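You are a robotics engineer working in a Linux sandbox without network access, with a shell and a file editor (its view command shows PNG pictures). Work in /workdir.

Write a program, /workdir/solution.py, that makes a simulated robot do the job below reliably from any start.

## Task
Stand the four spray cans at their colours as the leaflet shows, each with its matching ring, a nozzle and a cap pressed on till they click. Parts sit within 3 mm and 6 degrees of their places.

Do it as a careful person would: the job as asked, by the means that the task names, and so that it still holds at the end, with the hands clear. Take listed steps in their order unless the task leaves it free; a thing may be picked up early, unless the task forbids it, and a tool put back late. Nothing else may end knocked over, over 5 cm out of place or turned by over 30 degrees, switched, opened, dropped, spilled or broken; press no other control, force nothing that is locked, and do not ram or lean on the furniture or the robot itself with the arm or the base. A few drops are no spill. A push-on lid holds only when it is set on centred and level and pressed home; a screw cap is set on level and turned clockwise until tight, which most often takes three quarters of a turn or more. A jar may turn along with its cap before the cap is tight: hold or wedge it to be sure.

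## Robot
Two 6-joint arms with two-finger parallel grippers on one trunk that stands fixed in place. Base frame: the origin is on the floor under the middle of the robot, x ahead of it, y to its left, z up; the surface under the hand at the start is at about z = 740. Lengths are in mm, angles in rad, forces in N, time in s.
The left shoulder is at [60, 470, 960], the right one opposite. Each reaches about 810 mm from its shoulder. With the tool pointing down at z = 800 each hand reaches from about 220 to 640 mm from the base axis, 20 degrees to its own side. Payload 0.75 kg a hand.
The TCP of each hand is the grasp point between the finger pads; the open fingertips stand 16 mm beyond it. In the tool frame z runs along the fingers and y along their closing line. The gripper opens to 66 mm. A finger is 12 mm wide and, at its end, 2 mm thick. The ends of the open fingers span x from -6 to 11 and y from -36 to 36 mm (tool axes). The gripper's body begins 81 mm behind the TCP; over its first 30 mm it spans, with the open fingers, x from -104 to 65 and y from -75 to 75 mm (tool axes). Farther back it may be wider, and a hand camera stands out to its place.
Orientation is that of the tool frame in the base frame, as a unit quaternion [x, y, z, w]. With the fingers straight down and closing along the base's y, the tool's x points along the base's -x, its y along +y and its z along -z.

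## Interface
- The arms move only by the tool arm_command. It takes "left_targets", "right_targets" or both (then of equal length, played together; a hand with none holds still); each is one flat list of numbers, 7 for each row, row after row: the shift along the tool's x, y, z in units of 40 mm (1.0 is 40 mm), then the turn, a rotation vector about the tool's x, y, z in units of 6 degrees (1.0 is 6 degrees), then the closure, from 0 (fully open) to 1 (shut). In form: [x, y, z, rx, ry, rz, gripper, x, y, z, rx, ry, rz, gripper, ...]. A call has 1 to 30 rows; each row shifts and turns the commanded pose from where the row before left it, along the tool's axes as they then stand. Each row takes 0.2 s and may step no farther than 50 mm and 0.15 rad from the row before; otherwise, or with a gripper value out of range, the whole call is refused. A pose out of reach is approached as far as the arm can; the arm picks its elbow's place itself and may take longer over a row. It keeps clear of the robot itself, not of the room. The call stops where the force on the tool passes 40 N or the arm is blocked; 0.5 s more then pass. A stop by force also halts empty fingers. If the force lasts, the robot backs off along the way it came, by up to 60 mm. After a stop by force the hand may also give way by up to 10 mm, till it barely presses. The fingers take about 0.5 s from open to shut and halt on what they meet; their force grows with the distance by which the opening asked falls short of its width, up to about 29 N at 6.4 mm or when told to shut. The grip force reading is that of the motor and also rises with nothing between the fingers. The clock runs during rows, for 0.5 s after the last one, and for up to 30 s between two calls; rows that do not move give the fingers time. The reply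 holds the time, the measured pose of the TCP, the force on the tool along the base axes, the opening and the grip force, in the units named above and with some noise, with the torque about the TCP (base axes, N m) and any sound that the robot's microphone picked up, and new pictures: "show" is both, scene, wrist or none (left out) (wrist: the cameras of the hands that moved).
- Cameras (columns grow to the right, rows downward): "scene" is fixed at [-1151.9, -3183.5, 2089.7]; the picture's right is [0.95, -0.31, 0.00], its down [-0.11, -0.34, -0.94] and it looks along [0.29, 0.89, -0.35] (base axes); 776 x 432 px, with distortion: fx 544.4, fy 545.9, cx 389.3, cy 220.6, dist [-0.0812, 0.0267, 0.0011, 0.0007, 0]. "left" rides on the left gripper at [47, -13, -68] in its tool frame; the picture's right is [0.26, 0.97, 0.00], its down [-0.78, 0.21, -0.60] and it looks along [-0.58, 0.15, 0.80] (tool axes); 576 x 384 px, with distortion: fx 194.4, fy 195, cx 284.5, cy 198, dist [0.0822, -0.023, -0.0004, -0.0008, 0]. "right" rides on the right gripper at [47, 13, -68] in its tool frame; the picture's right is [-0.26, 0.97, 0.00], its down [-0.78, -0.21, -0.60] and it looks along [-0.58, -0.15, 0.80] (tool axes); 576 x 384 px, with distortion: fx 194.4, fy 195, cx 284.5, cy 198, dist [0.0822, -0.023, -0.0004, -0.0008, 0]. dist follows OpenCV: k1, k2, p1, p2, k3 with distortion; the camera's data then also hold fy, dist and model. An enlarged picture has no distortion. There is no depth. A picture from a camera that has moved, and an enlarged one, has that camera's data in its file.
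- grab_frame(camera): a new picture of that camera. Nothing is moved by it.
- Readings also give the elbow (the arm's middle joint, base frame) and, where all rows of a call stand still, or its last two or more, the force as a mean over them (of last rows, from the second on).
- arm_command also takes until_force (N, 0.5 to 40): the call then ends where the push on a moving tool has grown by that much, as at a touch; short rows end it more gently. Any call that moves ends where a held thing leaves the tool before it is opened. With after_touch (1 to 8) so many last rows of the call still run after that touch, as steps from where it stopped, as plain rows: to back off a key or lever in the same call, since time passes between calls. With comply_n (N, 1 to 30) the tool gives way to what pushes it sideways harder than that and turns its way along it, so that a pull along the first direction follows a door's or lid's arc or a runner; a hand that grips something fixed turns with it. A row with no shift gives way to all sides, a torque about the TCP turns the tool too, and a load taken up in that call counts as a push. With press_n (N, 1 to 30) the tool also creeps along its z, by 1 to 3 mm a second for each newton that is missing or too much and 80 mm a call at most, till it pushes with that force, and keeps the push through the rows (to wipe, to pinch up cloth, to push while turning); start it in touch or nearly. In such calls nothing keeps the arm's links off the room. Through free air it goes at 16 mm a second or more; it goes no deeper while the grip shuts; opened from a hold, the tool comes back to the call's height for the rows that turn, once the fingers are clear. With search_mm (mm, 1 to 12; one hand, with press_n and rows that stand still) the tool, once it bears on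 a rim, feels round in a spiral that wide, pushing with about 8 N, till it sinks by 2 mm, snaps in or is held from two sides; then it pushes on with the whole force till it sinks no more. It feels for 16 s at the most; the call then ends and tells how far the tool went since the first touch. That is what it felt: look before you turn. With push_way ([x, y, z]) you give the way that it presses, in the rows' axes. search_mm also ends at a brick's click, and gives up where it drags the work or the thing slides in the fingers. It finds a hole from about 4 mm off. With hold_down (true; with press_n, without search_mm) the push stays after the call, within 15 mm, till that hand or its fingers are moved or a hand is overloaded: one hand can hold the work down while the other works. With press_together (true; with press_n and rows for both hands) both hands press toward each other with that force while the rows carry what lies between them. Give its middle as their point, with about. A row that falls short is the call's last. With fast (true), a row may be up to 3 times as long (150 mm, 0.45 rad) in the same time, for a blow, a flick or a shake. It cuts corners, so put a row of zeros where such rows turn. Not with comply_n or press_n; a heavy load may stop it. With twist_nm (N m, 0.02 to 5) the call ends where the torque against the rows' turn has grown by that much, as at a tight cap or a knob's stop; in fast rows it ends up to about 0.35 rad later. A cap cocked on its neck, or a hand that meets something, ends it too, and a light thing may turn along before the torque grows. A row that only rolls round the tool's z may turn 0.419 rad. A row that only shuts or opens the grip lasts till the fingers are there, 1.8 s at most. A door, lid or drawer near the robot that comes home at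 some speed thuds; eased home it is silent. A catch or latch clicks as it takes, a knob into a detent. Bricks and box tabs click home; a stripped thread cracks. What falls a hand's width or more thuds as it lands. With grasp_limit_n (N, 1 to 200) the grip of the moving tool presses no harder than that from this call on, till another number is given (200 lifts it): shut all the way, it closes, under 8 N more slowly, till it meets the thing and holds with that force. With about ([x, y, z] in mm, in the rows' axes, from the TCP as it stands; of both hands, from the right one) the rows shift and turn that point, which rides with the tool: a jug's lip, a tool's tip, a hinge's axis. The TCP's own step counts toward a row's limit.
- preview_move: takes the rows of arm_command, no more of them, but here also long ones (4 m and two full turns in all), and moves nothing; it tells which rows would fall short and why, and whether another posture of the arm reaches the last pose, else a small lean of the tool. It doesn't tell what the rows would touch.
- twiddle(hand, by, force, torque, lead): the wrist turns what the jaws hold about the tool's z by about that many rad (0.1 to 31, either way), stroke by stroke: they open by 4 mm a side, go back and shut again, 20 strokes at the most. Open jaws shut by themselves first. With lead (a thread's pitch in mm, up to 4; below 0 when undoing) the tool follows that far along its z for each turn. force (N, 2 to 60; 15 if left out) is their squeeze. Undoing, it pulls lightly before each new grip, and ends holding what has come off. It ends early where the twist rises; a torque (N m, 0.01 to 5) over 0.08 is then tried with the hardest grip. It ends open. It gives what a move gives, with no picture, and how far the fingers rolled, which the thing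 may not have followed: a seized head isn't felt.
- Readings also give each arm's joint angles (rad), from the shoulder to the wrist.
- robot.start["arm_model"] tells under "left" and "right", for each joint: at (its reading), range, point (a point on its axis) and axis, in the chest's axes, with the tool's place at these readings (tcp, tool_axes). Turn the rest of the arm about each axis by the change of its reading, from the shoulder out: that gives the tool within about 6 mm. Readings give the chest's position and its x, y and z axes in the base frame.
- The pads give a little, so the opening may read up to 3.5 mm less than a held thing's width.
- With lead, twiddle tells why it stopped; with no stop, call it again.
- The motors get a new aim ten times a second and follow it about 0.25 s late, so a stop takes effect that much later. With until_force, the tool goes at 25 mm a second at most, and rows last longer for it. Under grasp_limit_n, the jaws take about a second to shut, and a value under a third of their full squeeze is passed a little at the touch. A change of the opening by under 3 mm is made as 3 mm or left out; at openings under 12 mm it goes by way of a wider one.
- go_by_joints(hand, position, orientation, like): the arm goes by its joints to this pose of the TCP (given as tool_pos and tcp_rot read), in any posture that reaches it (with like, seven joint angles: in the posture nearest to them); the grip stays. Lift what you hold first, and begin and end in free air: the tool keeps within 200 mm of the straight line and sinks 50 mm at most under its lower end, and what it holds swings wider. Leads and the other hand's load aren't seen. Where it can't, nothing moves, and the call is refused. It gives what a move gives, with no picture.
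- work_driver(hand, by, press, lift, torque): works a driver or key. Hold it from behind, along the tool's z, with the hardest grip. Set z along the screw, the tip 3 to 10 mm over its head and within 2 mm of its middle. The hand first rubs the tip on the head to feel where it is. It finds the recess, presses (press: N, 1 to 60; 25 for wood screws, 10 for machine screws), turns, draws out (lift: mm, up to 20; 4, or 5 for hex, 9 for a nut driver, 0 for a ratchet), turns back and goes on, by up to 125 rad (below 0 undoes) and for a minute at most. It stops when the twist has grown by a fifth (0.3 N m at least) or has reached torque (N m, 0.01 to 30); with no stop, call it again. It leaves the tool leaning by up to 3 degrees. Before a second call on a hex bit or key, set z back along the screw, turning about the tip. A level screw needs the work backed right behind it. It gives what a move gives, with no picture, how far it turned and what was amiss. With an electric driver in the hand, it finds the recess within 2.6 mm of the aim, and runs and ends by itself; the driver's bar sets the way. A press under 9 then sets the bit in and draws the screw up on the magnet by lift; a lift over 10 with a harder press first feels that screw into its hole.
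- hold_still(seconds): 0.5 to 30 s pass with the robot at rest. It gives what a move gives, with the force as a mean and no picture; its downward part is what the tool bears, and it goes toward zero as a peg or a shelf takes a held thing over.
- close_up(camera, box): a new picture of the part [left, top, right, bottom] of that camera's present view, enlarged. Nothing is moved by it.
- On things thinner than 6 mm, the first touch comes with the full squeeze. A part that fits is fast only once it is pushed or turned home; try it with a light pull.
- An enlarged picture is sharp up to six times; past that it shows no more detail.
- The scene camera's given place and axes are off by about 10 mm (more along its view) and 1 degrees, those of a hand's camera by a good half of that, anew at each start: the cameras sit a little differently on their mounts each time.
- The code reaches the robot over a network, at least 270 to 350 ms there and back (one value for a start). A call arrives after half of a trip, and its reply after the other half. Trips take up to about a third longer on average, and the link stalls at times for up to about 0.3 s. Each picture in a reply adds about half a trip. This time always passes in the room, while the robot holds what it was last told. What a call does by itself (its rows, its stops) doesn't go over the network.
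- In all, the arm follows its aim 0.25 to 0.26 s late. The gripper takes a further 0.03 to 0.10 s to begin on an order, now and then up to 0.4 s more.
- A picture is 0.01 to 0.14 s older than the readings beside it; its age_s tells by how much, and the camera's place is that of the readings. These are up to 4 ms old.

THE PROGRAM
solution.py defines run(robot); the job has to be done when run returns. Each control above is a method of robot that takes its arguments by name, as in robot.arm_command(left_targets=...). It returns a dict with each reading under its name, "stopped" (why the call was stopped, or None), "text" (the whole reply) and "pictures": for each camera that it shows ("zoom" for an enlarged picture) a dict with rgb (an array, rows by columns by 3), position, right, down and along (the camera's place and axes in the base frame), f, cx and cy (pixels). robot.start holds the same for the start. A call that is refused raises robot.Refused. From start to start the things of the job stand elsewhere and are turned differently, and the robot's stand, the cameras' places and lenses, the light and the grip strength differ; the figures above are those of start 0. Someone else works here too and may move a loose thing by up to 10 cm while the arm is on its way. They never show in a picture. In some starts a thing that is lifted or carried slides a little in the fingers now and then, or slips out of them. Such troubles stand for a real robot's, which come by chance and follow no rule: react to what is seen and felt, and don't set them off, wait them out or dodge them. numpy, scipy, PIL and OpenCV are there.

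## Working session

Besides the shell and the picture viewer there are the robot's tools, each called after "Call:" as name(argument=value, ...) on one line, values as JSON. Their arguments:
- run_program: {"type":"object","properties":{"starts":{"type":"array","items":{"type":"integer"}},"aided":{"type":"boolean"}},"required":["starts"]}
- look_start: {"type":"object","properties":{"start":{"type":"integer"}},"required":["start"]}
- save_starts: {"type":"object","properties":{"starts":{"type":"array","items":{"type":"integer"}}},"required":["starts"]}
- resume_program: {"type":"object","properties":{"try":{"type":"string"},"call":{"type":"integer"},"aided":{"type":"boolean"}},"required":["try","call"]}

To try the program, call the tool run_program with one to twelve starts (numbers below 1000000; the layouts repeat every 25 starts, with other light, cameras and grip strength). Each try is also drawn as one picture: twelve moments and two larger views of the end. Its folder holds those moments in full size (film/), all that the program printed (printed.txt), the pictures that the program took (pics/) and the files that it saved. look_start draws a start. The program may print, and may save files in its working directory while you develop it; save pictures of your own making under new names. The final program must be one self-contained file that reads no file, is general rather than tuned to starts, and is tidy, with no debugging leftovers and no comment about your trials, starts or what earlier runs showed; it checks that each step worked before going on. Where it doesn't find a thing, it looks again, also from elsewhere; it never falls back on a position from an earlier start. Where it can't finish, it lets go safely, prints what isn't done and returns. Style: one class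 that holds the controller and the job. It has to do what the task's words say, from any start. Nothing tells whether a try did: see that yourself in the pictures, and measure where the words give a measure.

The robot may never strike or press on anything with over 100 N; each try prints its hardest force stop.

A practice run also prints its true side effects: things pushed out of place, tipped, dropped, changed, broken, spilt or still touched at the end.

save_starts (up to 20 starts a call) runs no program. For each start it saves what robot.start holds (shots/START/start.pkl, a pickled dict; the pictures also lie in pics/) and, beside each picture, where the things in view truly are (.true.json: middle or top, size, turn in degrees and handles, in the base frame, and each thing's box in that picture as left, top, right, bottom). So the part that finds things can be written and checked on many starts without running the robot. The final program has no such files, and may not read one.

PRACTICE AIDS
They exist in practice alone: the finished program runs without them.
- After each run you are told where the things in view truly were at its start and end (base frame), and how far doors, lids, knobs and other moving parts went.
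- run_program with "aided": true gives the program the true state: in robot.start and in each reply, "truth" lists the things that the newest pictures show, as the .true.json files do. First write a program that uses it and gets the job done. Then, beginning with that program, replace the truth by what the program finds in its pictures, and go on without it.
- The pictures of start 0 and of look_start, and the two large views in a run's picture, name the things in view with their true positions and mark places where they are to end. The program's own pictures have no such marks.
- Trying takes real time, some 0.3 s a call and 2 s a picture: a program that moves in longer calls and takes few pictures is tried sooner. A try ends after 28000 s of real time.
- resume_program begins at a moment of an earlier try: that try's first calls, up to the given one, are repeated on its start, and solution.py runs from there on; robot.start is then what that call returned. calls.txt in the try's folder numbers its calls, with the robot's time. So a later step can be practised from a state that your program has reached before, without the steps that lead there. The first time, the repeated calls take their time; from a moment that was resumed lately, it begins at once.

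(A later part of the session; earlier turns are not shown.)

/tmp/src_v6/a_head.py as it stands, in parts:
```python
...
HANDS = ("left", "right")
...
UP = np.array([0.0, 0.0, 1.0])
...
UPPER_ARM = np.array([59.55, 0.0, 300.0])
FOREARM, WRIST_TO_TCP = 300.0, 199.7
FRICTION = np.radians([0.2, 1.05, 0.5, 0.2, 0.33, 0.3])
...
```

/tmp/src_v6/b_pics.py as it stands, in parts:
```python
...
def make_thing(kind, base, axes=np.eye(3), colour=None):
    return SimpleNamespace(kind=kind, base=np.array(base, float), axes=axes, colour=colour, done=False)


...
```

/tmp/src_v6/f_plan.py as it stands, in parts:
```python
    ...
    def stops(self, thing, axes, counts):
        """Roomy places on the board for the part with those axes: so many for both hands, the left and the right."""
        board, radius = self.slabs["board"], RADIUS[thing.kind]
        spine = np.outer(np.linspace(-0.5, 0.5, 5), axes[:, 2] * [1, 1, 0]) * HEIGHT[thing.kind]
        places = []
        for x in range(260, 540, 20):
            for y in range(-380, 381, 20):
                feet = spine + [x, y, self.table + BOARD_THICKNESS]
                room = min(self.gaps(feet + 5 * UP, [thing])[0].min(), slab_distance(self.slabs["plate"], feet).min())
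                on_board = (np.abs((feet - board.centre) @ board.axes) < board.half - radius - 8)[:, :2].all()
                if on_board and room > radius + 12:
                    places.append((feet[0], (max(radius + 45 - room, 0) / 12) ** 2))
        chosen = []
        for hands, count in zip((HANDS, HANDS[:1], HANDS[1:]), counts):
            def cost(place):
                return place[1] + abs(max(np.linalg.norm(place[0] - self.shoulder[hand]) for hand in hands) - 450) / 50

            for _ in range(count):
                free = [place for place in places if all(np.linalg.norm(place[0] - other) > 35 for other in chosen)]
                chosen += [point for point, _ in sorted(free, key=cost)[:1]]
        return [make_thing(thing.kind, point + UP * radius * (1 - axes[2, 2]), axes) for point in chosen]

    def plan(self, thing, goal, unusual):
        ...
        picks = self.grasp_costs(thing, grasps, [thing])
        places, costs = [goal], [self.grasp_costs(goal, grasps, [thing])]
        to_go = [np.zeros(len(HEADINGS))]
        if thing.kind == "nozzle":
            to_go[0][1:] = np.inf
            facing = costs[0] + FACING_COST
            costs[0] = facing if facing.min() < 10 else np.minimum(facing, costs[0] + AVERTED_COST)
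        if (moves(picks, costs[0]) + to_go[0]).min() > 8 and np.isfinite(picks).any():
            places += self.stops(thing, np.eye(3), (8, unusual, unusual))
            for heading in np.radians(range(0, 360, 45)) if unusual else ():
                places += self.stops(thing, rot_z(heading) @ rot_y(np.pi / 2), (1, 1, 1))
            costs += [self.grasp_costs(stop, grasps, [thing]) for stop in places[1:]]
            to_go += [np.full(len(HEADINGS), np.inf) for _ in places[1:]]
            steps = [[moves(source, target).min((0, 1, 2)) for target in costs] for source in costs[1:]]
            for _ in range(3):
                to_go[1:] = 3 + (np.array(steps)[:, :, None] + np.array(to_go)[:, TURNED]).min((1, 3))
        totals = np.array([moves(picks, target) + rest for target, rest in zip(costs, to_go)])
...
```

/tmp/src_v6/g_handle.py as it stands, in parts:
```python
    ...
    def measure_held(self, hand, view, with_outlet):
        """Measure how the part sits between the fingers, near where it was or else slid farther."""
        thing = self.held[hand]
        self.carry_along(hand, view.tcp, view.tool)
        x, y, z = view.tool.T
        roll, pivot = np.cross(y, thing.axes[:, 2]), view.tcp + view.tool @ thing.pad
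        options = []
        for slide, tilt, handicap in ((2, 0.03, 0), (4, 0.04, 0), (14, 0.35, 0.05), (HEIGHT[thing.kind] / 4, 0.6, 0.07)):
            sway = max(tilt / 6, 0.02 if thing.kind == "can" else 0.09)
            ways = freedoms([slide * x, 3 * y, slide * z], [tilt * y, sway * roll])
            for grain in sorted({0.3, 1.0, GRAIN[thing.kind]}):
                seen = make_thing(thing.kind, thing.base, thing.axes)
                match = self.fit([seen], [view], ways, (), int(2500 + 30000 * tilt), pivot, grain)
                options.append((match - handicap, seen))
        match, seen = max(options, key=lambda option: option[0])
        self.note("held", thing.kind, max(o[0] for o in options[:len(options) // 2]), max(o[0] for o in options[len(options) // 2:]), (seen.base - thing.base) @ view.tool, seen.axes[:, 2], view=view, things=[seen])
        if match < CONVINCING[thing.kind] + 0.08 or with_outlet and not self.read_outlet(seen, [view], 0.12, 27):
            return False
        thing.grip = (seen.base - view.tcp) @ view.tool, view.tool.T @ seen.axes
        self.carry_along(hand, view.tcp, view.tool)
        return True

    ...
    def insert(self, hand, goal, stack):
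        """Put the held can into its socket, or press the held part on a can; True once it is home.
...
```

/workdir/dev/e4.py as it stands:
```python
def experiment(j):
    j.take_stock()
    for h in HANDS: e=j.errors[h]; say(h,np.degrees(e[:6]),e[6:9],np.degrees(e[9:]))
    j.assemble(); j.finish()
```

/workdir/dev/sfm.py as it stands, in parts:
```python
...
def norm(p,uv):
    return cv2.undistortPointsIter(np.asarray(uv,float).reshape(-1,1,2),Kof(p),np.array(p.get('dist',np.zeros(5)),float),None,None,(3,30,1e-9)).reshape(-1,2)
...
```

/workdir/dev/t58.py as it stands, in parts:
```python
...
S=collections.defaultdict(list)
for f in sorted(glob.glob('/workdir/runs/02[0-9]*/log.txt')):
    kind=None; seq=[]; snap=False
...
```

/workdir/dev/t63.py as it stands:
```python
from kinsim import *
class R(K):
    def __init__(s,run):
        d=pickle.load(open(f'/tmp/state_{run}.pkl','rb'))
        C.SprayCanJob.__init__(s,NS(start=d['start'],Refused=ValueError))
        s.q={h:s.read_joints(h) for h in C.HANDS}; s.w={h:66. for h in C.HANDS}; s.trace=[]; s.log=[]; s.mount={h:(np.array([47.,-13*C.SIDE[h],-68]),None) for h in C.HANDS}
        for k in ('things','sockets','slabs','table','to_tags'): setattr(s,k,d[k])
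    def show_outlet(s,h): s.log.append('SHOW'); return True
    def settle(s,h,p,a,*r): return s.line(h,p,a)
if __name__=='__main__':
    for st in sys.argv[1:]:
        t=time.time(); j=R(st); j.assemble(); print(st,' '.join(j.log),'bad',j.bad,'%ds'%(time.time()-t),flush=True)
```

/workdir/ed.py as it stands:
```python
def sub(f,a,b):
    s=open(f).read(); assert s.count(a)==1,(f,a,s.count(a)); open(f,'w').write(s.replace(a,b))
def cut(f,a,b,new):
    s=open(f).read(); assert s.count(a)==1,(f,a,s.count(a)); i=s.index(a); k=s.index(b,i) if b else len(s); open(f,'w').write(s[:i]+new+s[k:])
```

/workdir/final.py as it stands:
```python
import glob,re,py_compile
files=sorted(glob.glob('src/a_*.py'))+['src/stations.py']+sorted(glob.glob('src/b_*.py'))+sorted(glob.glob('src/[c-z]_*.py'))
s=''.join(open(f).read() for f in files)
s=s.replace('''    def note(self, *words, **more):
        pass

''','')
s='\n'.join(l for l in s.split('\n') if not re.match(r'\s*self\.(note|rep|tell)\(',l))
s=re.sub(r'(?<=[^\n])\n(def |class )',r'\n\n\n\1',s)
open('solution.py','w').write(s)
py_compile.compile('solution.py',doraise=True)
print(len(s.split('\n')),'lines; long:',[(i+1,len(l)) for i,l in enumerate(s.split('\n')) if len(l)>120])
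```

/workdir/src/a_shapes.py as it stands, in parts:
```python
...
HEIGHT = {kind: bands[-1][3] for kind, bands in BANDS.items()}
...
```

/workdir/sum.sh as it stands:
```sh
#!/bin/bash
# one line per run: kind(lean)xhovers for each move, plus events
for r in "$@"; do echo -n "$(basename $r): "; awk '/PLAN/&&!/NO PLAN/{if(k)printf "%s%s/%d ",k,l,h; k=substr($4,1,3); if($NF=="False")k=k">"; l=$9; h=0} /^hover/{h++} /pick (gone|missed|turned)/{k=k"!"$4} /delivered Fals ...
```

```bash
cd /workdir; cat > /tmp/e.py <<'E'
import sys; sys.path.insert(0,'/workdir')
from ed import *
f='/workdir/src/f_plan.py'
cut(f,'''        chosen = []
        for hands, count in zip((HANDS, HANDS[:1], HANDS[1:]), counts):''','''        return [make_thing(thing.kind, point + UP''','''        chosen = []
        for hands, count in zip((HANDS, HANDS[:1], HANDS[1:]), counts):
            far = [max(np.linalg.norm(point - self.shoulder[hand]) for hand in hands) for point, _ in places]
            costs = [cramped + abs(distance - 450) / 50 for (_, cramped), distance in zip(places, far)]
            ranked = [places[i][0] for i in np.argsort(costs) if far[i] < ARM_SPAN]
            for _ in range(count):
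                chosen += [point for point in ranked if all(np.linalg.norm(point - other) > 35 for other in chosen)][:1]
''')
sub(f,'''(8, unusual, unusual))''','''(7, 1, 1))''')
f='/workdir/src/a_head.py'
sub(f,'''FOREARM, WRIST_TO_TCP = 300.0, 199.7''','''FOREARM, WRIST_TO_TCP, ARM_SPAN = 300.0, 199.7, 775.0''')
E
python3 /tmp/e.py; cat /tmp/a1.txt | tail -6 | cut -c1-200; ls /tmp/state_* | wc -l
```

```text
018_start11 missing [] odd [('yellow spray can', [543.0, -16.0, 861.0], None), ('red spray can', [544.0, 64.0, 858.0], None), ('yellow spray can', [542.0, -18.0, 823.0], None), ('red spray can', [544.
018_start13 missing [] odd [('red spray can', [507.0, 23.0, 862.0], None), ('red spray can', [508.0, 23.0, 823.0], None), ('yellow spray can', [300.0, 82.0, 826.0], None), ('yellow spray can', [509.0,
021_start14 missing [] odd [] low [0.39, 0.56, 0.61, 0.66] false [0.16, 0, 0, 0] n 26 111s
024_start15 missing [] odd [] low [0.49, 0.6, 0.58, 0.62] false [0, 0, 0, 0.08] n 22 29s
025_start16 missing [] odd [] low [0.33, 0.52, 0.65, 0.7] false [0.15, 0, 0, 0] n 33 241s
022_start17 missing [] odd [] low [0.38, 0.5, 0.66, 0.51] false [0.16, 0, 0, 0] n 25 94s
21
```

```bash
cd /workdir/dev; tail -6 /tmp/a1.txt | cut -c1-250; export OMP_NUM_THREADS=1; (python3 t63.py 028_start28 028_start35 021_start14 024_start15 025_start16 022_start17 022_start9 024_start21 024_start4 025_start18 021_start3 018_start11 > /tmp/a1.txt 2>&1 & python3 t63.py 025_start19 025_start20 025_start7 026_start22 026_start23 026_start24 027_start25 027_start26 027_start27 027_start30 028_start31 028_start33 028_start37 > /tmp/a2.txt 2>&1; wait); cat /tmp/a1.txt /tmp/a2.txt
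```

```text
022_start17 missing [] odd [] low [0.38, 0.5, 0.66, 0.51] false [0.16, 0, 0, 0] n 25 94s
022_start9 missing [] odd [] low [0.47, 0.57, 0.72, 0.64] false [0, 0, 0, 0] n 21 19s
024_start21 missing [] odd [] low [0.4, 0.59, 0.62, 0.81] false [0, 0, 0.3, 0] n 22 26s
024_start4 missing [] odd [] low [0.47, 0.56, 0.61, 0.53] false [0, 0, 0, 0] n 21 22s
025_start18 missing [] odd [] low [0.49, 0.56, 0.73, 0.64] false [0, 0, 0, 0] n 21 21s
021_start3 missing [] odd [] low [0.31, 0.55, 0.66, 0.71] false [0.17, 0, 0, 0] n 25 102s
Still running in the background as job /tmp/bash_jobs.1000/a1dac12c6184 (pid 10053).
```

```bash
cat /tmp/a1.txt /tmp/a2.txt
```

```text
028_start28 can62(6)^137 can44(3)^50 can>38(7)^32 can38(2)^50 can>5(4)^32 can38(1)^50 rin44(14) rin44(10) rin38(9) rin32(6) noz50(14) noz>5(18) noz44(10) noz44(10) noz32(9) cap50(8) cap>32(9) cap44(4) cap44(3) cap32(3) bad 0 67s
028_start35 can70(6)^172 can44(3)^55 can>38(7)^35 can44(3)^55 can>25(7)^35 can44(3)^55 rin50(13) rin44(9) rin38(9) rin32(6) noz>15(20) noz50(11) noz50(10) noz44(9) noz25(9) cap44(9) cap>5(9) cap50(4) cap44(5) cap32(3) bad 0 75s
021_start14 can50(7)^73 can>56(10)^173 can44(3)^52 can38(1)^56 can32(1)^50 rin44(12) rin50(13) rin38(7) rin25(6) noz>15(19) noz50(11) noz44(10) noz44(9) noz25(8) cap50(11) cap44(5) cap>5(7) cap38(3) cap>5(6) cap32(2) bad 0 70s
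024_start15 can25(0)^50 can25(6)^50 can5(0)^50 can>5(4)^24 can38(1)^50 rin15(6) rin15(7) rin15(5) rin15(5) noz>15(15) noz25(7) noz>5(15) noz25(7) noz>5(13) noz5(6) noz>5(14) noz5(6) cap38(3) cap25(3) cap50(6) cap5(1) bad 0 59s
025_start16 can50(2)^159 can>5(7)^115 can44(3)^49 can15(0)^49 can>50(6)^124 can15(0)^49 rin25(6) rin25(7) rin25(5) rin25(5) noz25(8) noz25(7) noz15(5) noz15(6) cap44(4) cap32(3) cap>5(5) cap15(2) cap15(2) bad 0 54s
022_start17 can44(3)^50 can32(1)^50 can>25(5)^25 can38(1)^50 can>50(7)^112 can38(1)^50 rin44(9) rin38(7) rin32(7) rin25(6) noz>5(17) noz44(10) noz38(8) noz32(8) noz15(7) cap44(4) cap>5(7) cap38(3) cap32(3) cap25(2) bad 0 67s
022_start9 can38(2)^50 can25(1)^50 can>15(4)^22 can32(1)^50 can>5(4)^23 can32(1)^50 rin32(7) rin32(7) rin15(7) rin15(5) noz32(10) noz25(7) noz25(7) noz5(6) cap38(3) cap44(7) cap25(2) cap15(2) bad 0 51s
024_start21 can50(2)^172 can15(0)^49 can>5(3)^42 can25(0)^49 can>5(3)^23 can25(0)^49 rin25(7) rin25(5) rin15(6) rin5(4) noz>5(15) noz25(8) noz>5(14) noz15(7) noz5(13) noz5(10) cap25(3) cap44(4) cap15(2) cap5(1) bad 0 54s
024_start4 can32(1)^47 can15(0)^47 can5(0)^54 can5(0)^47 rin32(7) rin15(4) rin5(4) rin5(4) noz>5(14) noz25(7) noz>5(14) noz15(7) noz>5(13) noz5(6) noz>5(13) noz5(6) cap25(2) cap44(4) cap>5(4) cap5(1) cap>5(5) cap5(1) bad 0 53s
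025_start18 can38(1)^117 can25(0)^48 can>15(4)^23 can32(1)^48 can>5(4)^23 can32(1)^48 rin32(6) rin25(6) rin15(5) rin15(5) noz38(11) noz25(7) noz15(7) noz5(5) cap38(4) cap>5(6) cap25(2) cap25(3) cap5(1) bad 0 47s
021_start3 can62(6)^140 can44(3)^52 can>38(7)^33 can38(2)^52 can>5(4)^33 can38(1)^52 rin44(13) rin44(10) rin38(8) rin32(7) noz50(14) noz>5(18) noz44(10) noz44(10) noz32(8) cap50(8) cap>32(9) cap44(4) cap44(3) cap32(3) bad 0 57s
018_start11 can50(4)^61 can32(2)^49 can>15(5)^22 can38(2)^49 can>50(8)^101 can38(2)^49 rin38(8) rin38(7) rin25(7) rin15(5) noz44(10) noz32(9) noz25(9) noz15(6) cap44(4) cap>5(7) cap38(3) cap32(3) cap15(2) bad 0 54s
025_start19 can32(1)^52 can>32(5)^125 can25(0)^52 can25(0)^58 can15(0)^52 rin32(6) rin32(6) rin15(7) rin15(5) noz25(10) noz25(7) noz15(7) noz5(5) cap38(4) cap25(2) cap>5(6) cap25(2) cap>5(5) cap15(1) bad 0 57s
025_start20 can50(2)^126 can>5(4)^35 can38(1)^52 can15(0)^52 can>50(6)^126 can15(0)^52 rin32(7) rin25(7) rin25(5) rin25(6) noz25(9) noz25(8) noz15(6) noz15(6) cap44(4) cap32(3) cap>5(5) cap25(2) cap15(2) bad 0 58s
025_start7 can62(5)^95 can>38(8)^58 can44(3)^51 can44(2)^52 can32(1)^50 rin50(15) rin44(10) rin38(8) rin32(6) noz50(14) noz44(9) noz44(11) noz32(9) cap50(9) cap44(4) cap>5(7) cap44(3) cap>15(7) cap32(2) bad 0 72s
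026_start22 can32(1)^50 can>32(5)^59 can25(1)^50 can50(3)^124 can5(0)^50 rin32(6) rin32(7) rin15(6) rin15(5) noz32(9) noz25(7) noz15(8) noz5(5) cap44(4) cap25(3) cap>5(5) cap25(2) cap>5(5) cap5(1) bad 0 52s
026_start23 can38(2)^148 can25(0)^48 can>15(3)^29 can25(0)^48 can>5(3)^33 can25(0)^48 rin38(7) rin32(6) rin15(6) rin15(5) noz25(10) noz25(7) noz25(7) noz5(5) cap38(3) cap44(7) cap25(2) cap15(1) bad 0 49s
026_start24 can38(2)^66 can25(0)^52 can15(0)^52 can5(0)^52 rin38(8) rin25(6) rin15(5) rin5(5) noz25(10) noz25(8) noz15(6) noz5(5) cap38(3) cap44(5) cap>5(5) cap15(1) cap>5(5) cap5(1) bad 0 57s
027_start25 can62(4)^138 can32(2)^50 can>25(4)^23 can32(0)^50 can>5(3)^23 can25(0)^50 rin44(8) rin38(8) rin32(8) rin25(6) noz44(11) noz38(8) noz32(8) noz25(7) cap44(5) cap>25(8) cap38(3) cap32(3) cap25(2) bad 0 66s
027_start26 can25(5)^56 can>32(5)^36 can25(0)^50 can25(0)^56 can15(0)^50 rin32(7) rin32(7) rin25(6) rin15(5) noz32(10) noz25(7) noz25(8) noz15(6) cap44(4) cap25(3) cap50(7) cap>5(5) cap15(1) bad 0 52s
027_start27 can50(2)^151 can>32(5)^35 can25(0)^53 can25(0)^53 can50(3)^102 rin38(8) rin25(6) rin38(8) rin5(5) SHOW noz44(15) SHOW noz25(19) SHOW noz25(12) noz5(8) cap44(4) cap25(2) cap50(7) cap>5(6) cap15(1) bad 0 75s
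027_start30 can44(3)^158 can38(2)^63 can>32(5)^34 can38(1)^53 can>5(4)^33 can38(1)^53 rin44(9) rin38(8) rin32(7) rin25(6) noz>15(19) noz44(10) noz32(9) noz32(8) noz15(7) cap44(6) cap>5(7) cap38(3) cap32(3) cap25(2) bad 0 64s
028_start31 can25(1)^50 can>25(4)^57 can15(0)^50 can50(2)^126 can5(0)^50 rin25(5) rin25(5) rin15(6) rin5(4) noz>5(15) noz25(8) noz>5(13) noz15(7) noz5(7) noz>5(13) noz5(6) cap32(3) cap15(1) cap44(4) cap>5(5) cap5(1) bad 0 56s
028_start33 can50(3)^175 can32(1)^54 can>25(4)^35 can32(0)^54 can>50(7)^127 can32(0)^54 rin44(9) rin38(8) rin32(7) rin25(6) noz44(12) noz32(9) noz32(9) noz15(7) cap44(4) cap>25(7) cap32(3) cap32(3) cap25(2) bad 0 59s
028_start37 can25(1)^49 can>15(4)^56 can38(1)^49 can15(0)^49 can>5(4)^22 can38(1)^49 rin25(6) rin25(7) rin25(6) rin25(5) noz25(8) noz25(8) noz15(6) noz15(6) cap44(4) cap32(3) cap>5(5) cap15(1) cap15(2) bad 0 46s
```

```bash
cd /workdir; cat > /tmp/e.py <<'E'
import sys; sys.path.insert(0,'/workdir')
from ed import *
f='/workdir/src/g_handle.py'
sub(f,'''        options = []
        for slide, tilt, handicap in ((2, 0.03, 0), (4, 0.04, 0), (14, 0.35, 0.05), (HEIGHT[thing.kind] / 4, 0.6, 0.07)):
''','''        options, length = [], HEIGHT[thing.kind]
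        for slide, tilt, handicap in ((2, 0.03, 0), (4, 0.04, 0), (14, 0.35, 0.05), (length / 4, 0.6, 0.07)):
''')
E
python3 /tmp/e.py; python3 final.py; ./mk.sh dev/e4.py; rm -rf runs/017_* runs/018_* runs/019_* runs/020_*
```

```text
1471 lines; long: []
```

Call:
run_program(starts=[53,60,38,39,41,42,45,47], aided=true)

```text
start 53: the program ran to its end; ended at 1426 s after 726 calls; force stops 0; side effects: none; picture: runs/029_start53/film.png
truly, at the start (base frame, mm): can stand middle [587.0, -47.0, 764.0], turned -89.0 degrees; red spray can middle [445.0, 204.0, 813.0], turned -112.0 degrees; yellow spray can middle [584.0, 432.0, 766.0], turned -176.0 degrees; green spray can middle [659.0, 194.0, 813.0], turned 167.0 degrees; blue spray can middle [480.0, 324.0, 813.0], turned -43.0 degrees; red colour ring middle [482.0, -90.0, 754.0], turned -89.0 degrees; white nozzle middle [413.0, 39.0, 755.0], turned 78.0 degrees; black safety cap middle [493.0, -296.0, 763.0], turned 56.0 degrees; yellow colour ring middle [451.0, 115.0, 754.0], turned -111.0 degrees; white nozzle middle [429.0, -43.0, 755.0], turned -94.0 degrees; black safety cap middle [528.0, -429.0, 763.0], turned -25.0 degrees; green colour ring middle [496.0, -208.0, 754.0], turned -94.0 degrees; white nozzle middle [405.0, -79.0, 755.0], turned -89.0 degrees; black safety cap middle [679.0, -308.0, 763.0], turned -140.0 degrees; blue colour ring middle [481.0, -7.0, 754.0], turned -89.0 degrees; white nozzle middle [406.0, -139.0, 755.0], turned -89.0 degrees
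truly, at the end (base frame, mm): can stand middle [586.0, -47.0, 764.0], turned -89.0 degrees; red spray can middle [595.0, 73.0, 823.0], turned 168.0 degrees; yellow spray can middle [595.0, -7.0, 823.0], turned 3.0 degrees; green spray can middle [596.0, -87.0, 823.0], turned 88.0 degrees; blue spray can middle [597.0, -167.0, 823.0], turned -94.0 degrees; yellow colour ring middle [595.0, -7.0, 870.0], turned -29.0 degrees; black safety cap middle [597.0, -167.0, 890.0], turned 45.0 degrees; green colour ring middle [596.0, -87.0, 870.0], turned -34.0 degrees; black safety cap middle [595.0, 73.0, 890.0], turned -130.0 degrees; blue colour ring middle [597.0, -167.0, 870.0], turned -109.0 degrees; white nozzle middle [597.0, -167.0, 890.0], turned -89.0 degrees; black safety cap middle [596.0, -87.0, 890.0], turned 130.0 degrees
All four cans are complete.
stacks {'red': 4, 'yellow': 4, 'green': 4, 'blue': 4} cpu 203

start 60: the program ran to its end; ended at 1483 s after 757 calls; force stops 0; side effects: none; picture: runs/029_start60/film.png
truly, at the start (base frame, mm): can stand middle [591.0, -48.0, 764.0], turned -91.0 degrees; red spray can middle [527.0, 199.0, 813.0], turned -91.0 degrees; yellow spray can middle [594.0, 448.0, 766.0], turned -179.0 degrees; green spray can middle [654.0, 231.0, 813.0], turned -119.0 degrees; blue spray can middle [435.0, 374.0, 805.0], turned 175.0 degrees; red colour ring middle [466.0, -87.0, 754.0], turned -107.0 degrees; white nozzle middle [419.0, 36.0, 755.0], turned 115.0 degrees; black safety cap middle [449.0, -322.0, 763.0], turned 39.0 degrees; yellow colour ring middle [444.0, 121.0, 754.0], turned -33.0 degrees; white nozzle middle [410.0, -13.0, 755.0], turned -91.0 degrees; black safety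 cap middle [526.0, -360.0, 763.0], turned -68.0 degrees; green colour ring middle [458.0, -209.0, 754.0], turned 63.0 degrees; white nozzle middle [408.0, -73.0, 755.0], turned -91.0 degrees; black safety cap middle [639.0, -300.0, 763.0], turned -19.0 degrees; blue colour ring middle [487.0, -3.0, 754.0], turned -91.0 degrees; white nozzle middle [407.0, -133.0, 755.0], turned -91.0 degrees
truly, at the end (base frame, mm): can stand middle [590.0, -48.0, 764.0], turned -91.0 degrees; red spray can middle [603.0, 71.0, 823.0], turned -154.0 degrees; yellow spray can middle [601.0, -9.0, 823.0], turned 59.0 degrees; green spray can middle [599.0, -88.0, 823.0], turned -122.0 degrees; blue spray can middle [597.0, -169.0, 823.0], turned 121.0 degrees; red colour ring middle [603.0, 71.0, 870.0], turned -99.0 degrees; black safety cap middle [603.0, 71.0, 890.0], turned 56.0 degrees; yellow colour ring middle [601.0, -9.0, 870.0], turned -56.0 degrees; black safety cap middle [599.0, -88.0, 890.0], turned 51.0 degrees; green colour ring middle [599.0, -88.0, 870.0], turned 140.0 degrees; white nozzle middle [599.0, -88.0, 890.0], turned -91.0 degrees; black safety cap middle [601.0, -9.0, 890.0], turned 38.0 degrees; blue colour ring middle [597.0, -169.0, 870.0], turned -114.0 degrees; white nozzle middle [597.0, -169.0, 890.0], turned -91.0 degrees; black safety cap middle [597.0, -169.0, 890.0], turned -124.0 degrees
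All four cans are complete.
stacks {'red': 4, 'yellow': 4, 'green': 4, 'blue': 4} cpu 278

start 38: the program ran to its end; ended at 1453 s after 709 calls; force stops 0; side effects: none; picture: runs/029_start38/film.png
truly, at the start (base frame, mm): can stand middle [497.0, -96.0, 764.0], turned -90.0 degrees; red spray can middle [381.0, 142.0, 813.0], turned 87.0 degrees; yellow spray can middle [411.0, 340.0, 805.0], turned -156.0 degrees; green spray can middle [553.0, 220.0, 813.0], turned 153.0 degrees; blue spray can middle [418.0, 239.0, 813.0], turned -90.0 degrees; red colour ring middle [392.0, -137.0, 754.0], turned -90.0 degrees; white nozzle middle [315.0, -6.0, 755.0], turned -90.0 degrees; black safety cap middle [361.0, -356.0, 763.0], turned -149.0 degrees; yellow colour ring middle [392.0, 29.0, 754.0], turned -90.0 degrees; white nozzle middle [331.0, -66.0, 755.0], turned 55.0 degrees; black safety cap middle [465.0, -435.0, 763.0], turned 94.0 degrees; green colour ring middle [392.0, -220.0, 754.0], turned -90.0 degrees; white nozzle middle [315.0, -126.0, 755.0], turned -90.0 degrees; black safety cap middle [506.0, -305.0, 763.0], turned -41.0 degrees; blue colour ring middle [392.0, -54.0, 754.0], turned -90.0 degrees; white nozzle middle [315.0, -186.0, 755.0], turned -90.0 degrees
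truly, at the end (base frame, mm): can stand middle [497.0, -96.0, 764.0], turned -90.0 degrees; red spray can middle [507.0, 24.0, 823.0], turned 57.0 degrees; yellow spray can middle [507.0, -56.0, 823.0], turned 135.0 degrees; green spray can middle [507.0, -136.0, 823.0], turned 94.0 degrees; blue spray can middle [508.0, -216.0, 823.0], turned -151.0 degrees; red colour ring middle [507.0, 24.0, 870.0], turned -25.0 degrees; black safety cap middle [507.0, -56.0, 890.0], turned 142.0 degrees; black safety cap middle [508.0, -216.0, 890.0], turned 111.0 degrees; green colour ring middle [507.0, -136.0, 870.0], turned -61.0 degrees; black safety cap middle [507.0, 24.0, 890.0], turned -71.0 degrees; blue colour ring middle [508.0, -216.0, 870.0], turned -121.0 degrees; black safety cap middle [507.0, -136.0, 890.0], turned -34.0 degrees
All four cans are complete.
stacks {'red': 4, 'yellow': 4, 'green': 4, 'blue': 4} cpu 120

start 39: the program ran to its end; ended at 1536 s after 782 calls; force stops 0; side effects: none; picture: runs/029_start39/film.png
truly, at the start (base frame, mm): can stand middle [588.0, 57.0, 764.0], turned -89.0 degrees; red spray can middle [473.0, 266.0, 813.0], turned 61.0 degrees; yellow spray can middle [613.0, 410.0, 813.0], turned -4.0 degrees; green spray can middle [570.0, 294.0, 813.0], turned -60.0 degrees; blue spray can middle [477.0, 543.0, 766.0], turned 2.0 degrees; red colour ring middle [483.0, 14.0, 754.0], turned -89.0 degrees; white nozzle middle [404.0, 143.0, 755.0], turned -89.0 degrees; black safety cap middle [477.0, -197.0, 763.0], turned -4.0 degrees; yellow colour ring middle [480.0, 180.0, 754.0], turned -89.0 degrees; white nozzle middle [405.0, 83.0, 755.0], turned -89.0 degrees; black safety cap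 middle [564.0, -277.0, 763.0], turned 97.0 degrees; green colour ring middle [456.0, -100.0, 754.0], turned -144.0 degrees; white nozzle middle [411.0, 32.0, 755.0], turned 56.0 degrees; black safety cap middle [628.0, -207.0, 763.0], turned -160.0 degrees; blue colour ring middle [482.0, 97.0, 754.0], turned -89.0 degrees; white nozzle middle [408.0, -37.0, 755.0], turned -89.0 degrees
truly, at the end (base frame, mm): can stand middle [587.0, 57.0, 764.0], turned -89.0 degrees; red spray can middle [595.0, 176.0, 823.0], turned 82.0 degrees; yellow spray can middle [596.0, 98.0, 823.0], turned -64.0 degrees; green spray can middle [598.0, 17.0, 823.0], turned -59.0 degrees; blue spray can middle [599.0, -63.0, 823.0], turned 159.0 degrees; red colour ring middle [595.0, 176.0, 870.0], turned -57.0 degrees; white nozzle middle [595.0, 176.0, 890.0], turned -89.0 degrees; black safety cap middle [599.0, -63.0, 890.0], turned -83.0 degrees; yellow colour ring middle [596.0, 98.0, 870.0], turned -157.0 degrees; black safety cap middle [596.0, 98.0, 890.0], turned 96.0 degrees; black safety cap middle [598.0, 17.0, 890.0], turned -95.0 degrees; black safety cap middle [595.0, 176.0, 890.0], turned 79.0 degrees
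All four cans are complete.
stacks {'red': 4, 'yellow': 4, 'green': 4, 'blue': 4} cpu 163

start 41: the program ran to its end; ended at 1704 s after 863 calls; force stops 0; side effects: none; picture: runs/029_start41/film.png
truly, at the start (base frame, mm): can stand middle [489.0, -5.0, 764.0], turned -90.0 degrees; red spray can middle [417.0, 240.0, 813.0], turned -90.0 degrees; yellow spray can middle [474.0, 481.0, 766.0], turned -176.0 degrees; green spray can middle [485.0, 236.0, 813.0], turned 6.0 degrees; blue spray can middle [373.0, 480.0, 766.0], turned -176.0 degrees; red colour ring middle [384.0, -46.0, 754.0], turned -90.0 degrees; white nozzle middle [307.0, 84.0, 755.0], turned -90.0 degrees; black safety cap middle [359.0, -299.0, 763.0], turned -16.0 degrees; yellow colour ring middle [325.0, 186.0, 754.0], turned -140.0 degrees; white nozzle middle [310.0, 48.0, 755.0], turned -93.0 degrees; black safety cap middle [451.0, -322.0, 763.0], turned -114.0 degrees; green colour ring middle [371.0, -169.0, 754.0], turned -161.0 degrees; white nozzle middle [307.0, -36.0, 755.0], turned -90.0 degrees; black safety cap middle [483.0, -231.0, 763.0], turned 140.0 degrees; blue colour ring middle [375.0, 70.0, 754.0], turned -54.0 degrees; white nozzle middle [308.0, -96.0, 755.0], turned -90.0 degrees
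truly, at the end (base frame, mm): can stand middle [489.0, -5.0, 764.0], turned -90.0 degrees; red spray can middle [498.0, 115.0, 823.0], turned -108.0 degrees; yellow spray can middle [500.0, 35.0, 823.0], turned 63.0 degrees; green spray can middle [499.0, -45.0, 823.0], turned -51.0 degrees; blue spray can middle [499.0, -125.0, 823.0], turned 46.0 degrees; black safety cap middle [499.0, -45.0, 890.0], turned -34.0 degrees; green colour ring middle [499.0, -45.0, 870.0], turned -123.0 degrees; black safety cap middle [500.0, 35.0, 890.0], turned -160.0 degrees; blue colour ring middle [499.0, -125.0, 870.0], turned -70.0 degrees; white nozzle middle [499.0, -125.0, 890.0], turned -88.0 degrees; black safety cap middle [499.0, -125.0, 890.0], turned -67.0 degrees
All four cans are complete.
stacks {'red': 4, 'yellow': 4, 'green': 4, 'blue': 4} cpu 286

start 42: the program ran to its end; ended at 1610 s after 800 calls; force stops 0; side effects: none; picture: runs/029_start42/film.png
truly, at the start (base frame, mm): can stand middle [540.0, -50.0, 764.0], turned -90.0 degrees; red spray can middle [513.0, 186.0, 813.0], turned 69.0 degrees; yellow spray can middle [578.0, 387.0, 805.0], turned -73.0 degrees; green spray can middle [611.0, 222.0, 813.0], turned -35.0 degrees; blue spray can middle [389.0, 453.0, 766.0], turned -1.0 degrees; red colour ring middle [435.0, -91.0, 754.0], turned -90.0 degrees; white nozzle middle [358.0, 40.0, 755.0], turned -90.0 degrees; black safety cap middle [407.0, -274.0, 763.0], turned 90.0 degrees; yellow colour ring middle [442.0, 107.0, 754.0], turned 101.0 degrees; white nozzle middle [385.0, -24.0, 755.0], turned 47.0 degrees; black safety cap middle [484.0, -381.0, 763.0], turned 95.0 degrees; green colour ring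 middle [435.0, -174.0, 754.0], turned -90.0 degrees; white nozzle middle [358.0, -62.0, 755.0], turned -120.0 degrees; black safety cap middle [532.0, -274.0, 763.0], turned -17.0 degrees; blue colour ring middle [435.0, -8.0, 754.0], turned -90.0 degrees; white nozzle middle [379.0, -138.0, 755.0], turned -1.0 degrees
truly, at the end (base frame, mm): can stand middle [540.0, -50.0, 764.0], turned -90.0 degrees; yellow spray can middle [550.0, -10.0, 823.0], turned -173.0 degrees; green spray can middle [549.0, -91.0, 823.0], turned -56.0 degrees; blue spray can middle [550.0, -171.0, 823.0], turned -78.0 degrees; yellow colour ring middle [550.0, -10.0, 870.0], turned -174.0 degrees; black safety cap middle [549.0, -91.0, 890.0], turned 63.0 degrees; green colour ring middle [549.0, -91.0, 870.0], turned -130.0 degrees; white nozzle middle [550.0, -171.0, 890.0], turned -90.0 degrees; blue colour ring middle [550.0, -171.0, 870.0], turned -110.0 degrees; black safety cap middle [550.0, -171.0, 890.0], turned -163.0 degrees
All four cans are complete.
stacks {'red': 4, 'yellow': 4, 'green': 4, 'blue': 4} cpu 252

start 45: the program ran to its end; ended at 1391 s after 705 calls; force stops 0; side effects: none; picture: runs/029_start45/film.png
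truly, at the start (base frame, mm): can stand middle [493.0, -6.0, 764.0], turned -90.0 degrees; red spray can middle [334.0, 244.0, 813.0], turned 112.0 degrees; yellow spray can middle [439.0, 481.0, 766.0], turned -2.0 degrees; green spray can middle [524.0, 239.0, 813.0], turned -90.0 degrees; blue spray can middle [332.0, 477.0, 766.0], turned 0.0 degrees; red colour ring middle [387.0, -46.0, 754.0], turned -90.0 degrees; white nozzle middle [311.0, 86.0, 755.0], turned -90.0 degrees; black safety cap middle [374.0, -257.0, 763.0], turned 67.0 degrees; yellow colour ring middle [370.0, 149.0, 754.0], turned 139.0 degrees; white nozzle middle [311.0, 26.0, 755.0], turned -90.0 degrees; black safety cap middle [435.0, -360.0, 763.0], turned 53.0 degrees; green colour ring middle [380.0, -165.0, 754.0], turned 136.0 degrees; white nozzle middle [310.0, -34.0, 755.0], turned -90.0 degrees; black safety cap middle [513.0, -214.0, 763.0], turned -66.0 degrees; blue colour ring middle [388.0, 37.0, 754.0], turned -90.0 degrees; white nozzle middle [310.0, -94.0, 755.0], turned -90.0 degrees
truly, at the end (base frame, mm): can stand middle [493.0, -6.0, 764.0], turned -90.0 degrees; red spray can middle [504.0, 114.0, 823.0], turned 102.0 degrees; yellow spray can middle [502.0, 35.0, 823.0], turned -27.0 degrees; green spray can middle [502.0, -46.0, 823.0], turned -119.0 degrees; blue spray can middle [502.0, -125.0, 823.0], turned -117.0 degrees; black safety cap middle [502.0, -46.0, 890.0], turned 146.0 degrees; black safety cap middle [502.0, -125.0, 890.0], turned 114.0 degrees; green colour ring middle [502.0, -46.0, 870.0], turned 178.0 degrees; black safety cap middle [502.0, 35.0, 890.0], turned -107.0 degrees; blue colour ring middle [502.0, -125.0, 870.0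], turned -110.0 degrees; white nozzle middle [502.0, -125.0, 890.0], turned -90.0 degrees; black safety cap middle [504.0, 114.0, 890.0], turned -179.0 degrees
All four cans are complete.
stacks {'red': 4, 'yellow': 4, 'green': 4, 'blue': 4} cpu 129

start 47: the program ran to its end; ended at 1480 s after 732 calls; force stops 0; side effects: none; picture: runs/029_start47/film.png
truly, at the start (base frame, mm): can stand middle [497.0, 57.0, 764.0], turned -90.0 degrees; red spray can middle [428.0, 302.0, 813.0], turned -90.0 degrees; yellow spray can middle [524.0, 547.0, 766.0], turned 175.0 degrees; green spray can middle [528.0, 302.0, 813.0], turned -90.0 degrees; blue spray can middle [431.0, 420.0, 813.0], turned 135.0 degrees; red colour ring middle [392.0, 17.0, 754.0], turned -90.0 degrees; white nozzle middle [315.0, 148.0, 755.0], turned -90.0 degrees; black safety cap middle [355.0, -171.0, 763.0], turned -159.0 degrees; yellow colour ring middle [372.0, 211.0, 754.0], turned 162.0 degrees; white nozzle middle [331.0, 91.0, 755.0], turned 39.0 degrees; black safety cap middle [460.0, -414.0, 755.0], turned -178.0 degrees; green colour ring middle [385.0, -92.0, 754.0], turned -116.0 degrees; white nozzle middle [321.0, 1.0, 755.0], turned -86.0 degrees; black safety cap middle [543.0, -154.0, 763.0], turned 125.0 degrees; blue colour ring middle [392.0, 100.0, 754.0], turned -90.0 degrees; white nozzle middle [315.0, -32.0, 755.0], turned -90.0 degrees
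truly, at the end (base frame, mm): can stand middle [497.0, 57.0, 764.0], turned -90.0 degrees; red spray can middle [508.0, 177.0, 823.0], turned -120.0 degrees; yellow spray can middle [507.0, 97.0, 823.0], turned 18.0 degrees; green spray can middle [506.0, 17.0, 823.0], turned -59.0 degrees; blue spray can middle [506.0, -64.0, 823.0], turned 124.0 degrees; red colour ring middle [508.0, 177.0, 870.0], turned -72.0 degrees; black safety cap middle [506.0, -64.0, 890.0], turned 150.0 degrees; yellow colour ring middle [507.0, 97.0, 870.0], turned 124.0 degrees; black safety cap middle [508.0, 177.0, 890.0], turned -102.0 degrees; green colour ring middle [506.0, 17.0, 870.0], turned -105.0 degrees; black safety cap middle [506.0, 17.0, 890.0], turned 116.0 degrees; blue colour ring middle [506.0, -64.0, 870.0], turned -110.0 degrees
All four cans are complete.
stacks {'red': 4, 'yellow': 4, 'green': 4, 'blue': 4} cpu 306
```

```bash
cd /workdir; ./sum.sh runs/029_*; cat > dev/yaws.py <<'E'
import sys,re,pickle,numpy as np
sys.path.insert(0,'/workdir/dev')
for r in sys.argv[1:]:
    L=open(r+'/log.txt').read()
    got={}
    for m in re.finditer(r'truth white nozzle \[([-\d.]+), ([-\d.]+), ([-\d.]+)\] tilt (\S+) yaw (\S+)',L):
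        x,y,z,t,w=map(float,m.groups())
        if 885<z<896: got[round(y/40)]=(y,z,w)
    print(r,sorted(got.values()))
E
python3 dev/yaws.py runs/029_* runs/028_*
```

```text
029_start38: can32/1 can>5/0 can32/1 can>15/0 can25/1 can>5/0 can25/1 rin44/1 rin25/1 rin15/1 rin5/1 noz32/1 noz32/1 noz15/1 noz5/1 cap44/1 cap32/1 cap15/1 cap5/1
029_start39: can50/1 can>56/0 can44/1 can38/1 can32/1 rin44/1 rin44/1 rin38/1 rin32/1 noz>15/0 noz50/1 noz50/1 noz44/1 noz32/1 cap50/1 cap44/1 cap>5/0 cap44/1 cap>!gone5/0 cap>5/0 cap32/1
029_start41: can50/1 can>5/0 can44/1 can15/1 can>!STOP!FAIL50/0 can>!STOP!FAIL50/0 can>50/0 can15/1 rin25/1 rin25/1 rin25/1 rin25/1 noz25/1 noz25/1 noz15/1 noz15/1 cap44/1 cap32/1 cap>5/0 cap15/1 cap15/1
029_start42: can44/1 can32/1 can>25/0 can38/1 can>50/0 can38/1 rin!gone44/0 rin44/1 rin38/1 rin32/1 rin25/1 noz>5/0 noz44/1 noz38/1 noz32/1 noz15/1 cap44/1 cap>5/0 cap38/1 cap32/1 cap25/1
029_start45: can50/1 can>5/0 can38/1 can15/1 can>50/0 can15/1 rin32/1 rin25/1 rin25/1 rin25/1 noz25/1 noz25/1 noz15/1 noz15/1 cap44/1 cap32/1 cap>5/0 cap25/1 cap15/1
029_start47: can32/2 can>32/0 can25/1 can50/3 can5/1 rin32/1 rin32/1 rin15/1 rin15/1 noz32/1 noz25/1 noz15/1 noz5/1 cap44/1 cap25/1 cap>5/0 cap25/1 cap>5/0 cap5/1
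029_start53: can62/1 can44/1 can>38/0 can38/1 can>5/0 can38/1 rin44/1 rin44/1 rin38/1 rin32/1 noz50/1 noz!turned44/0 noz>5/0 noz44/1 noz44/1 noz32/1 cap50/1 cap>32/0 cap44/1 cap44/1 cap32/1
029_start60: can70/1 can44/3 can>38/0 can44/1 can>25/0 can44/1 rin44/1 rin44/1 rin38/1 rin32/1 noz>15/0 noz50/1 noz50/1 noz44/1 noz25/1 cap50/1 cap>5/0 cap50/1 cap44/1 cap32/1
runs/029_start38 [(-215.0, 890.0, -89.0), (-136.0, 890.0, -89.0), (-55.0, 890.0, -89.0), (24.0, 890.0, -91.0)]
runs/029_start39 [(97.0, 890.0, -89.0), (177.0, 890.0, -89.0)]
runs/029_start41 [(-125.0, 890.0, -88.0), (-44.0, 890.0, -89.0), (35.0, 890.0, -91.0), (115.0, 890.0, -90.0)]
runs/029_start42 [(-171.0, 890.0, -90.0), (-90.0, 890.0, -89.0), (69.0, 890.0, -90.0)]
runs/029_start45 [(-125.0, 890.0, -90.0), (-45.0, 890.0, -88.0), (34.0, 890.0, -92.0), (114.0, 890.0, -92.0)]
runs/029_start47 [(-63.0, 890.0, -89.0), (18.0, 890.0, -91.0), (97.0, 890.0, -92.0), (177.0, 890.0, -90.0)]
runs/029_start53 [(-167.0, 890.0, -89.0), (73.0, 890.0, -91.0)]
runs/029_start60 [(-168.0, 890.0, -91.0), (-89.0, 890.0, -91.0)]
runs/028_start28 [(-167.0, 890.0, -90.0), (-88.0, 890.0, -89.0), (-8.0, 890.0, -89.0)]
runs/028_start29 [(-21.0, 890.0, -90.0), (60.0, 890.0, -91.0), (139.0, 890.0, -91.0), (219.0, 890.0, -91.0)]
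runs/028_start31 [(-70.0, 890.0, -89.0), (9.0, 890.0, -92.0), (89.0, 890.0, -91.0), (169.0, 890.0, -91.0)]
runs/028_start32 [(79.0, 890.0, -91.0), (158.0, 890.0, -91.0)]
runs/028_start33 [(-170.0, 890.0, -90.0), (-91.0, 890.0, -91.0), (-10.0, 890.0, -91.0), (69.0, 890.0, -91.0)]
runs/028_start35 [(-167.0, 890.0, -90.0), (-88.0, 890.0, -91.0), (-8.0, 890.0, -91.0), (72.0, 890.0, -91.0)]
runs/028_start36 [(-177.0, 890.0, -90.0), (-97.0, 890.0, -90.0), (-18.0, 890.0, -89.0), (62.0, 890.0, -92.0)]
runs/028_start37 [(-120.0, 890.0, -89.0), (-40.0, 890.0, -88.0), (39.0, 890.0, -92.0), (120.0, 890.0, -91.0)]
```

```bash
cd /workdir; grep -n "PLAN" runs/029_start41/log.txt | head -9 | cut -c1-180; awk '/PLAN can blue/{c++} c>=1&&c<=3' runs/029_start41/log.txt | grep -v "found?\|outlet" | cut -c1-250 | head -90
```

```text
32:[64 t82] PLAN can yellow 2.75 left 80 50 0 0 [478.42 416.91 763.5 ] [498.64  36.57 754.65] [0. 0. 1.] True 
49:[101 t195] PLAN can green 7.21 left 80 5 20 0 [485.27 237.76 745.68] [380.   140.   744.65] [0. 0. 1.] False 
61:[127 t250] PLAN can green 3.49 right 80 44 130 0 [380.   140.   744.65] [499.29 -43.42 754.65] [0. 0. 1.] True 
81:[166 t327] PLAN can red 0.24 left 80 15 330 0 [417.45 241.22 745.64] [497.98 116.57 754.65] [0. 0. 1.] True 
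102:[201 t398] PLAN can blue 5.99 left 80 50 0 0 [377.07 415.47 763.68] [ 300.   -160.    744.65] [0. 0. 1.] False 
134:[278 t512] PLAN can blue 6.01 left 80 50 0 0 [371.89 419.95 763.65] [ 300.   -160.    744.65] [0. 0. 1.] False 
165:[355 t653] PLAN can blue 6.02 left 80 50 0 0 [366.61 420.69 763.53] [ 300.   -160.    744.65] [0. 0. 1.] False 
179:[390 t758] PLAN can blue 0.23 right 80 15 140 0 [ 300.   -160.    744.65] [ 501.13 -122.89  754.95] [0. 0. 1.] True 
199:[424 t828] PLAN ring yellow 7.06 left 7.7 25 260 0 [324.73 187.26 746.8 ] [500.05  37.11 860.75] [0. 0. 1.] True 
[201 t398] PLAN can blue 5.99 left 80 50 0 0 [377.07 415.47 763.68] [ 300.   -160.    744.65] [0. 0. 1.] False 
[206 t409] locate can 0.59 [-1.14 -0.35 -1.13] [-0.07  1.    0.02] v47
[208 t415] at part [-0.34 -0.06 -0.04] 
[209 t417] gripped 50.6 
[210 t419] pick held 
   ! 211 arm_command ['stopped in row 6 (left hand): the held thing left the tool; the commanded pose is now the measured one']
   ! STOPPED 211 arm_command stopped in row 6 (left hand): the held thing left the tool; the commanded pose is now the measured one
   ! NOT HOLDING 211 left 0.0 [372.98 499.53 852.77]
   ! NOT HOLDING 212 left 0.0 [372.98 499.52 852.87]
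[212 t424] delivered False 
   truth blue spray can [365.0, 484.0, 766.0] tilt 90 yaw -174.0
   truth blue colour ring [375.0, 70.0, 754.0] tilt 0 yaw -54.0
[278 t512] stand [0.46, 0.01, 0.46] 
   ODD blue spray can [365.0, 484.0, 766.0] tilt 90 found 90
[278 t512] missing [] 
[278 t512] PLAN can blue 6.01 left 80 50 0 0 [371.89 419.95 763.65] [ 300.   -160.    744.65] [0. 0. 1.] False 
[283 t550] locate can 0.59 [-1.1  -0.2  -0.97] [-0.11  0.99  0.02] v78
[285 t556] at part [ 0.27 -0.34  0.21] 
[286 t558] gripped 50.4 
[287 t561] pick held 
   ! 288 arm_command ['stopped in row 5 (left hand): the held thing left the tool; the commanded pose is now the measured one']
   ! STOPPED 288 arm_command stopped in row 5 (left hand): the held thing left the tool; the commanded pose is now the measured one
   ! NOT HOLDING 288 left 0.0 [359.69 501.62 836.72]
   ! NOT HOLDING 289 left 0.0 [359.79 501.52 836.92]
[289 t566] delivered False 
   truth blue spray can [362.0, 485.0, 766.0] tilt 90 yaw -175.0
[355 t653] stand [0.47, 0.47, 0.01] 
   ODD blue spray can [362.0, 485.0, 766.0] tilt 90 found 90
[355 t653] missing [] 
[355 t653] PLAN can blue 6.02 left 80 50 0 0 [366.61 420.69 763.53] [ 300.   -160.    744.65] [0. 0. 1.] False 
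[360 t692] locate can 0.59 [-0.83 -0.78 -0.88] [-0.08  1.    0.02] v109
[364 t701] at part [ 0.56 -0.16 -1.44] 
[365 t703] gripped 50.6 
[366 t706] pick held 
[379 t735] held can 0.64 0.59 [1.3  0.37 0.14] [ 0.   -0.01  1.  ] v110
  lower 382 t742.2 l [0.03 0.21 1.86] [0.11 0.22 0.24] F [-1.7, 1.9, -2.2] w 50.6 33.2
  lower 383 t744.1 l [ 0.89 -0.59 -0.04] [-0.22  0.11  0.37] F [-0.7, 2.3, 1.7] w 50.6 33.4
  lower 384 t746.0 l [ 1.   -1.9   0.75] [-0.32 -0.    0.34] F [0.2, -2.3, -2.0] w 50.6 32.6
  lower 385 t748.0 l [ 0.22 -1.39 -0.15] [0.11 0.22 0.24] F [-1.7, 1.3, -1.7] w 50.6 32.4
  lower 386 t749.8 l [ 1.31 -1.8  -0.24] [-0.14  0.17  0.7 ] F [0.9, -1.4, 2.1] w 50.6 33.4
  lower 387 t751.7 l [ 0.91 -1.39 -0.15] [-0.14  0.18  0.34] F [-0.1, 0.0, 0.1] w 50.6 33.2
[390 t758] delivered True 
   truth blue spray can [299.0, -162.0, 813.0] tilt 0 yaw 45.0
```

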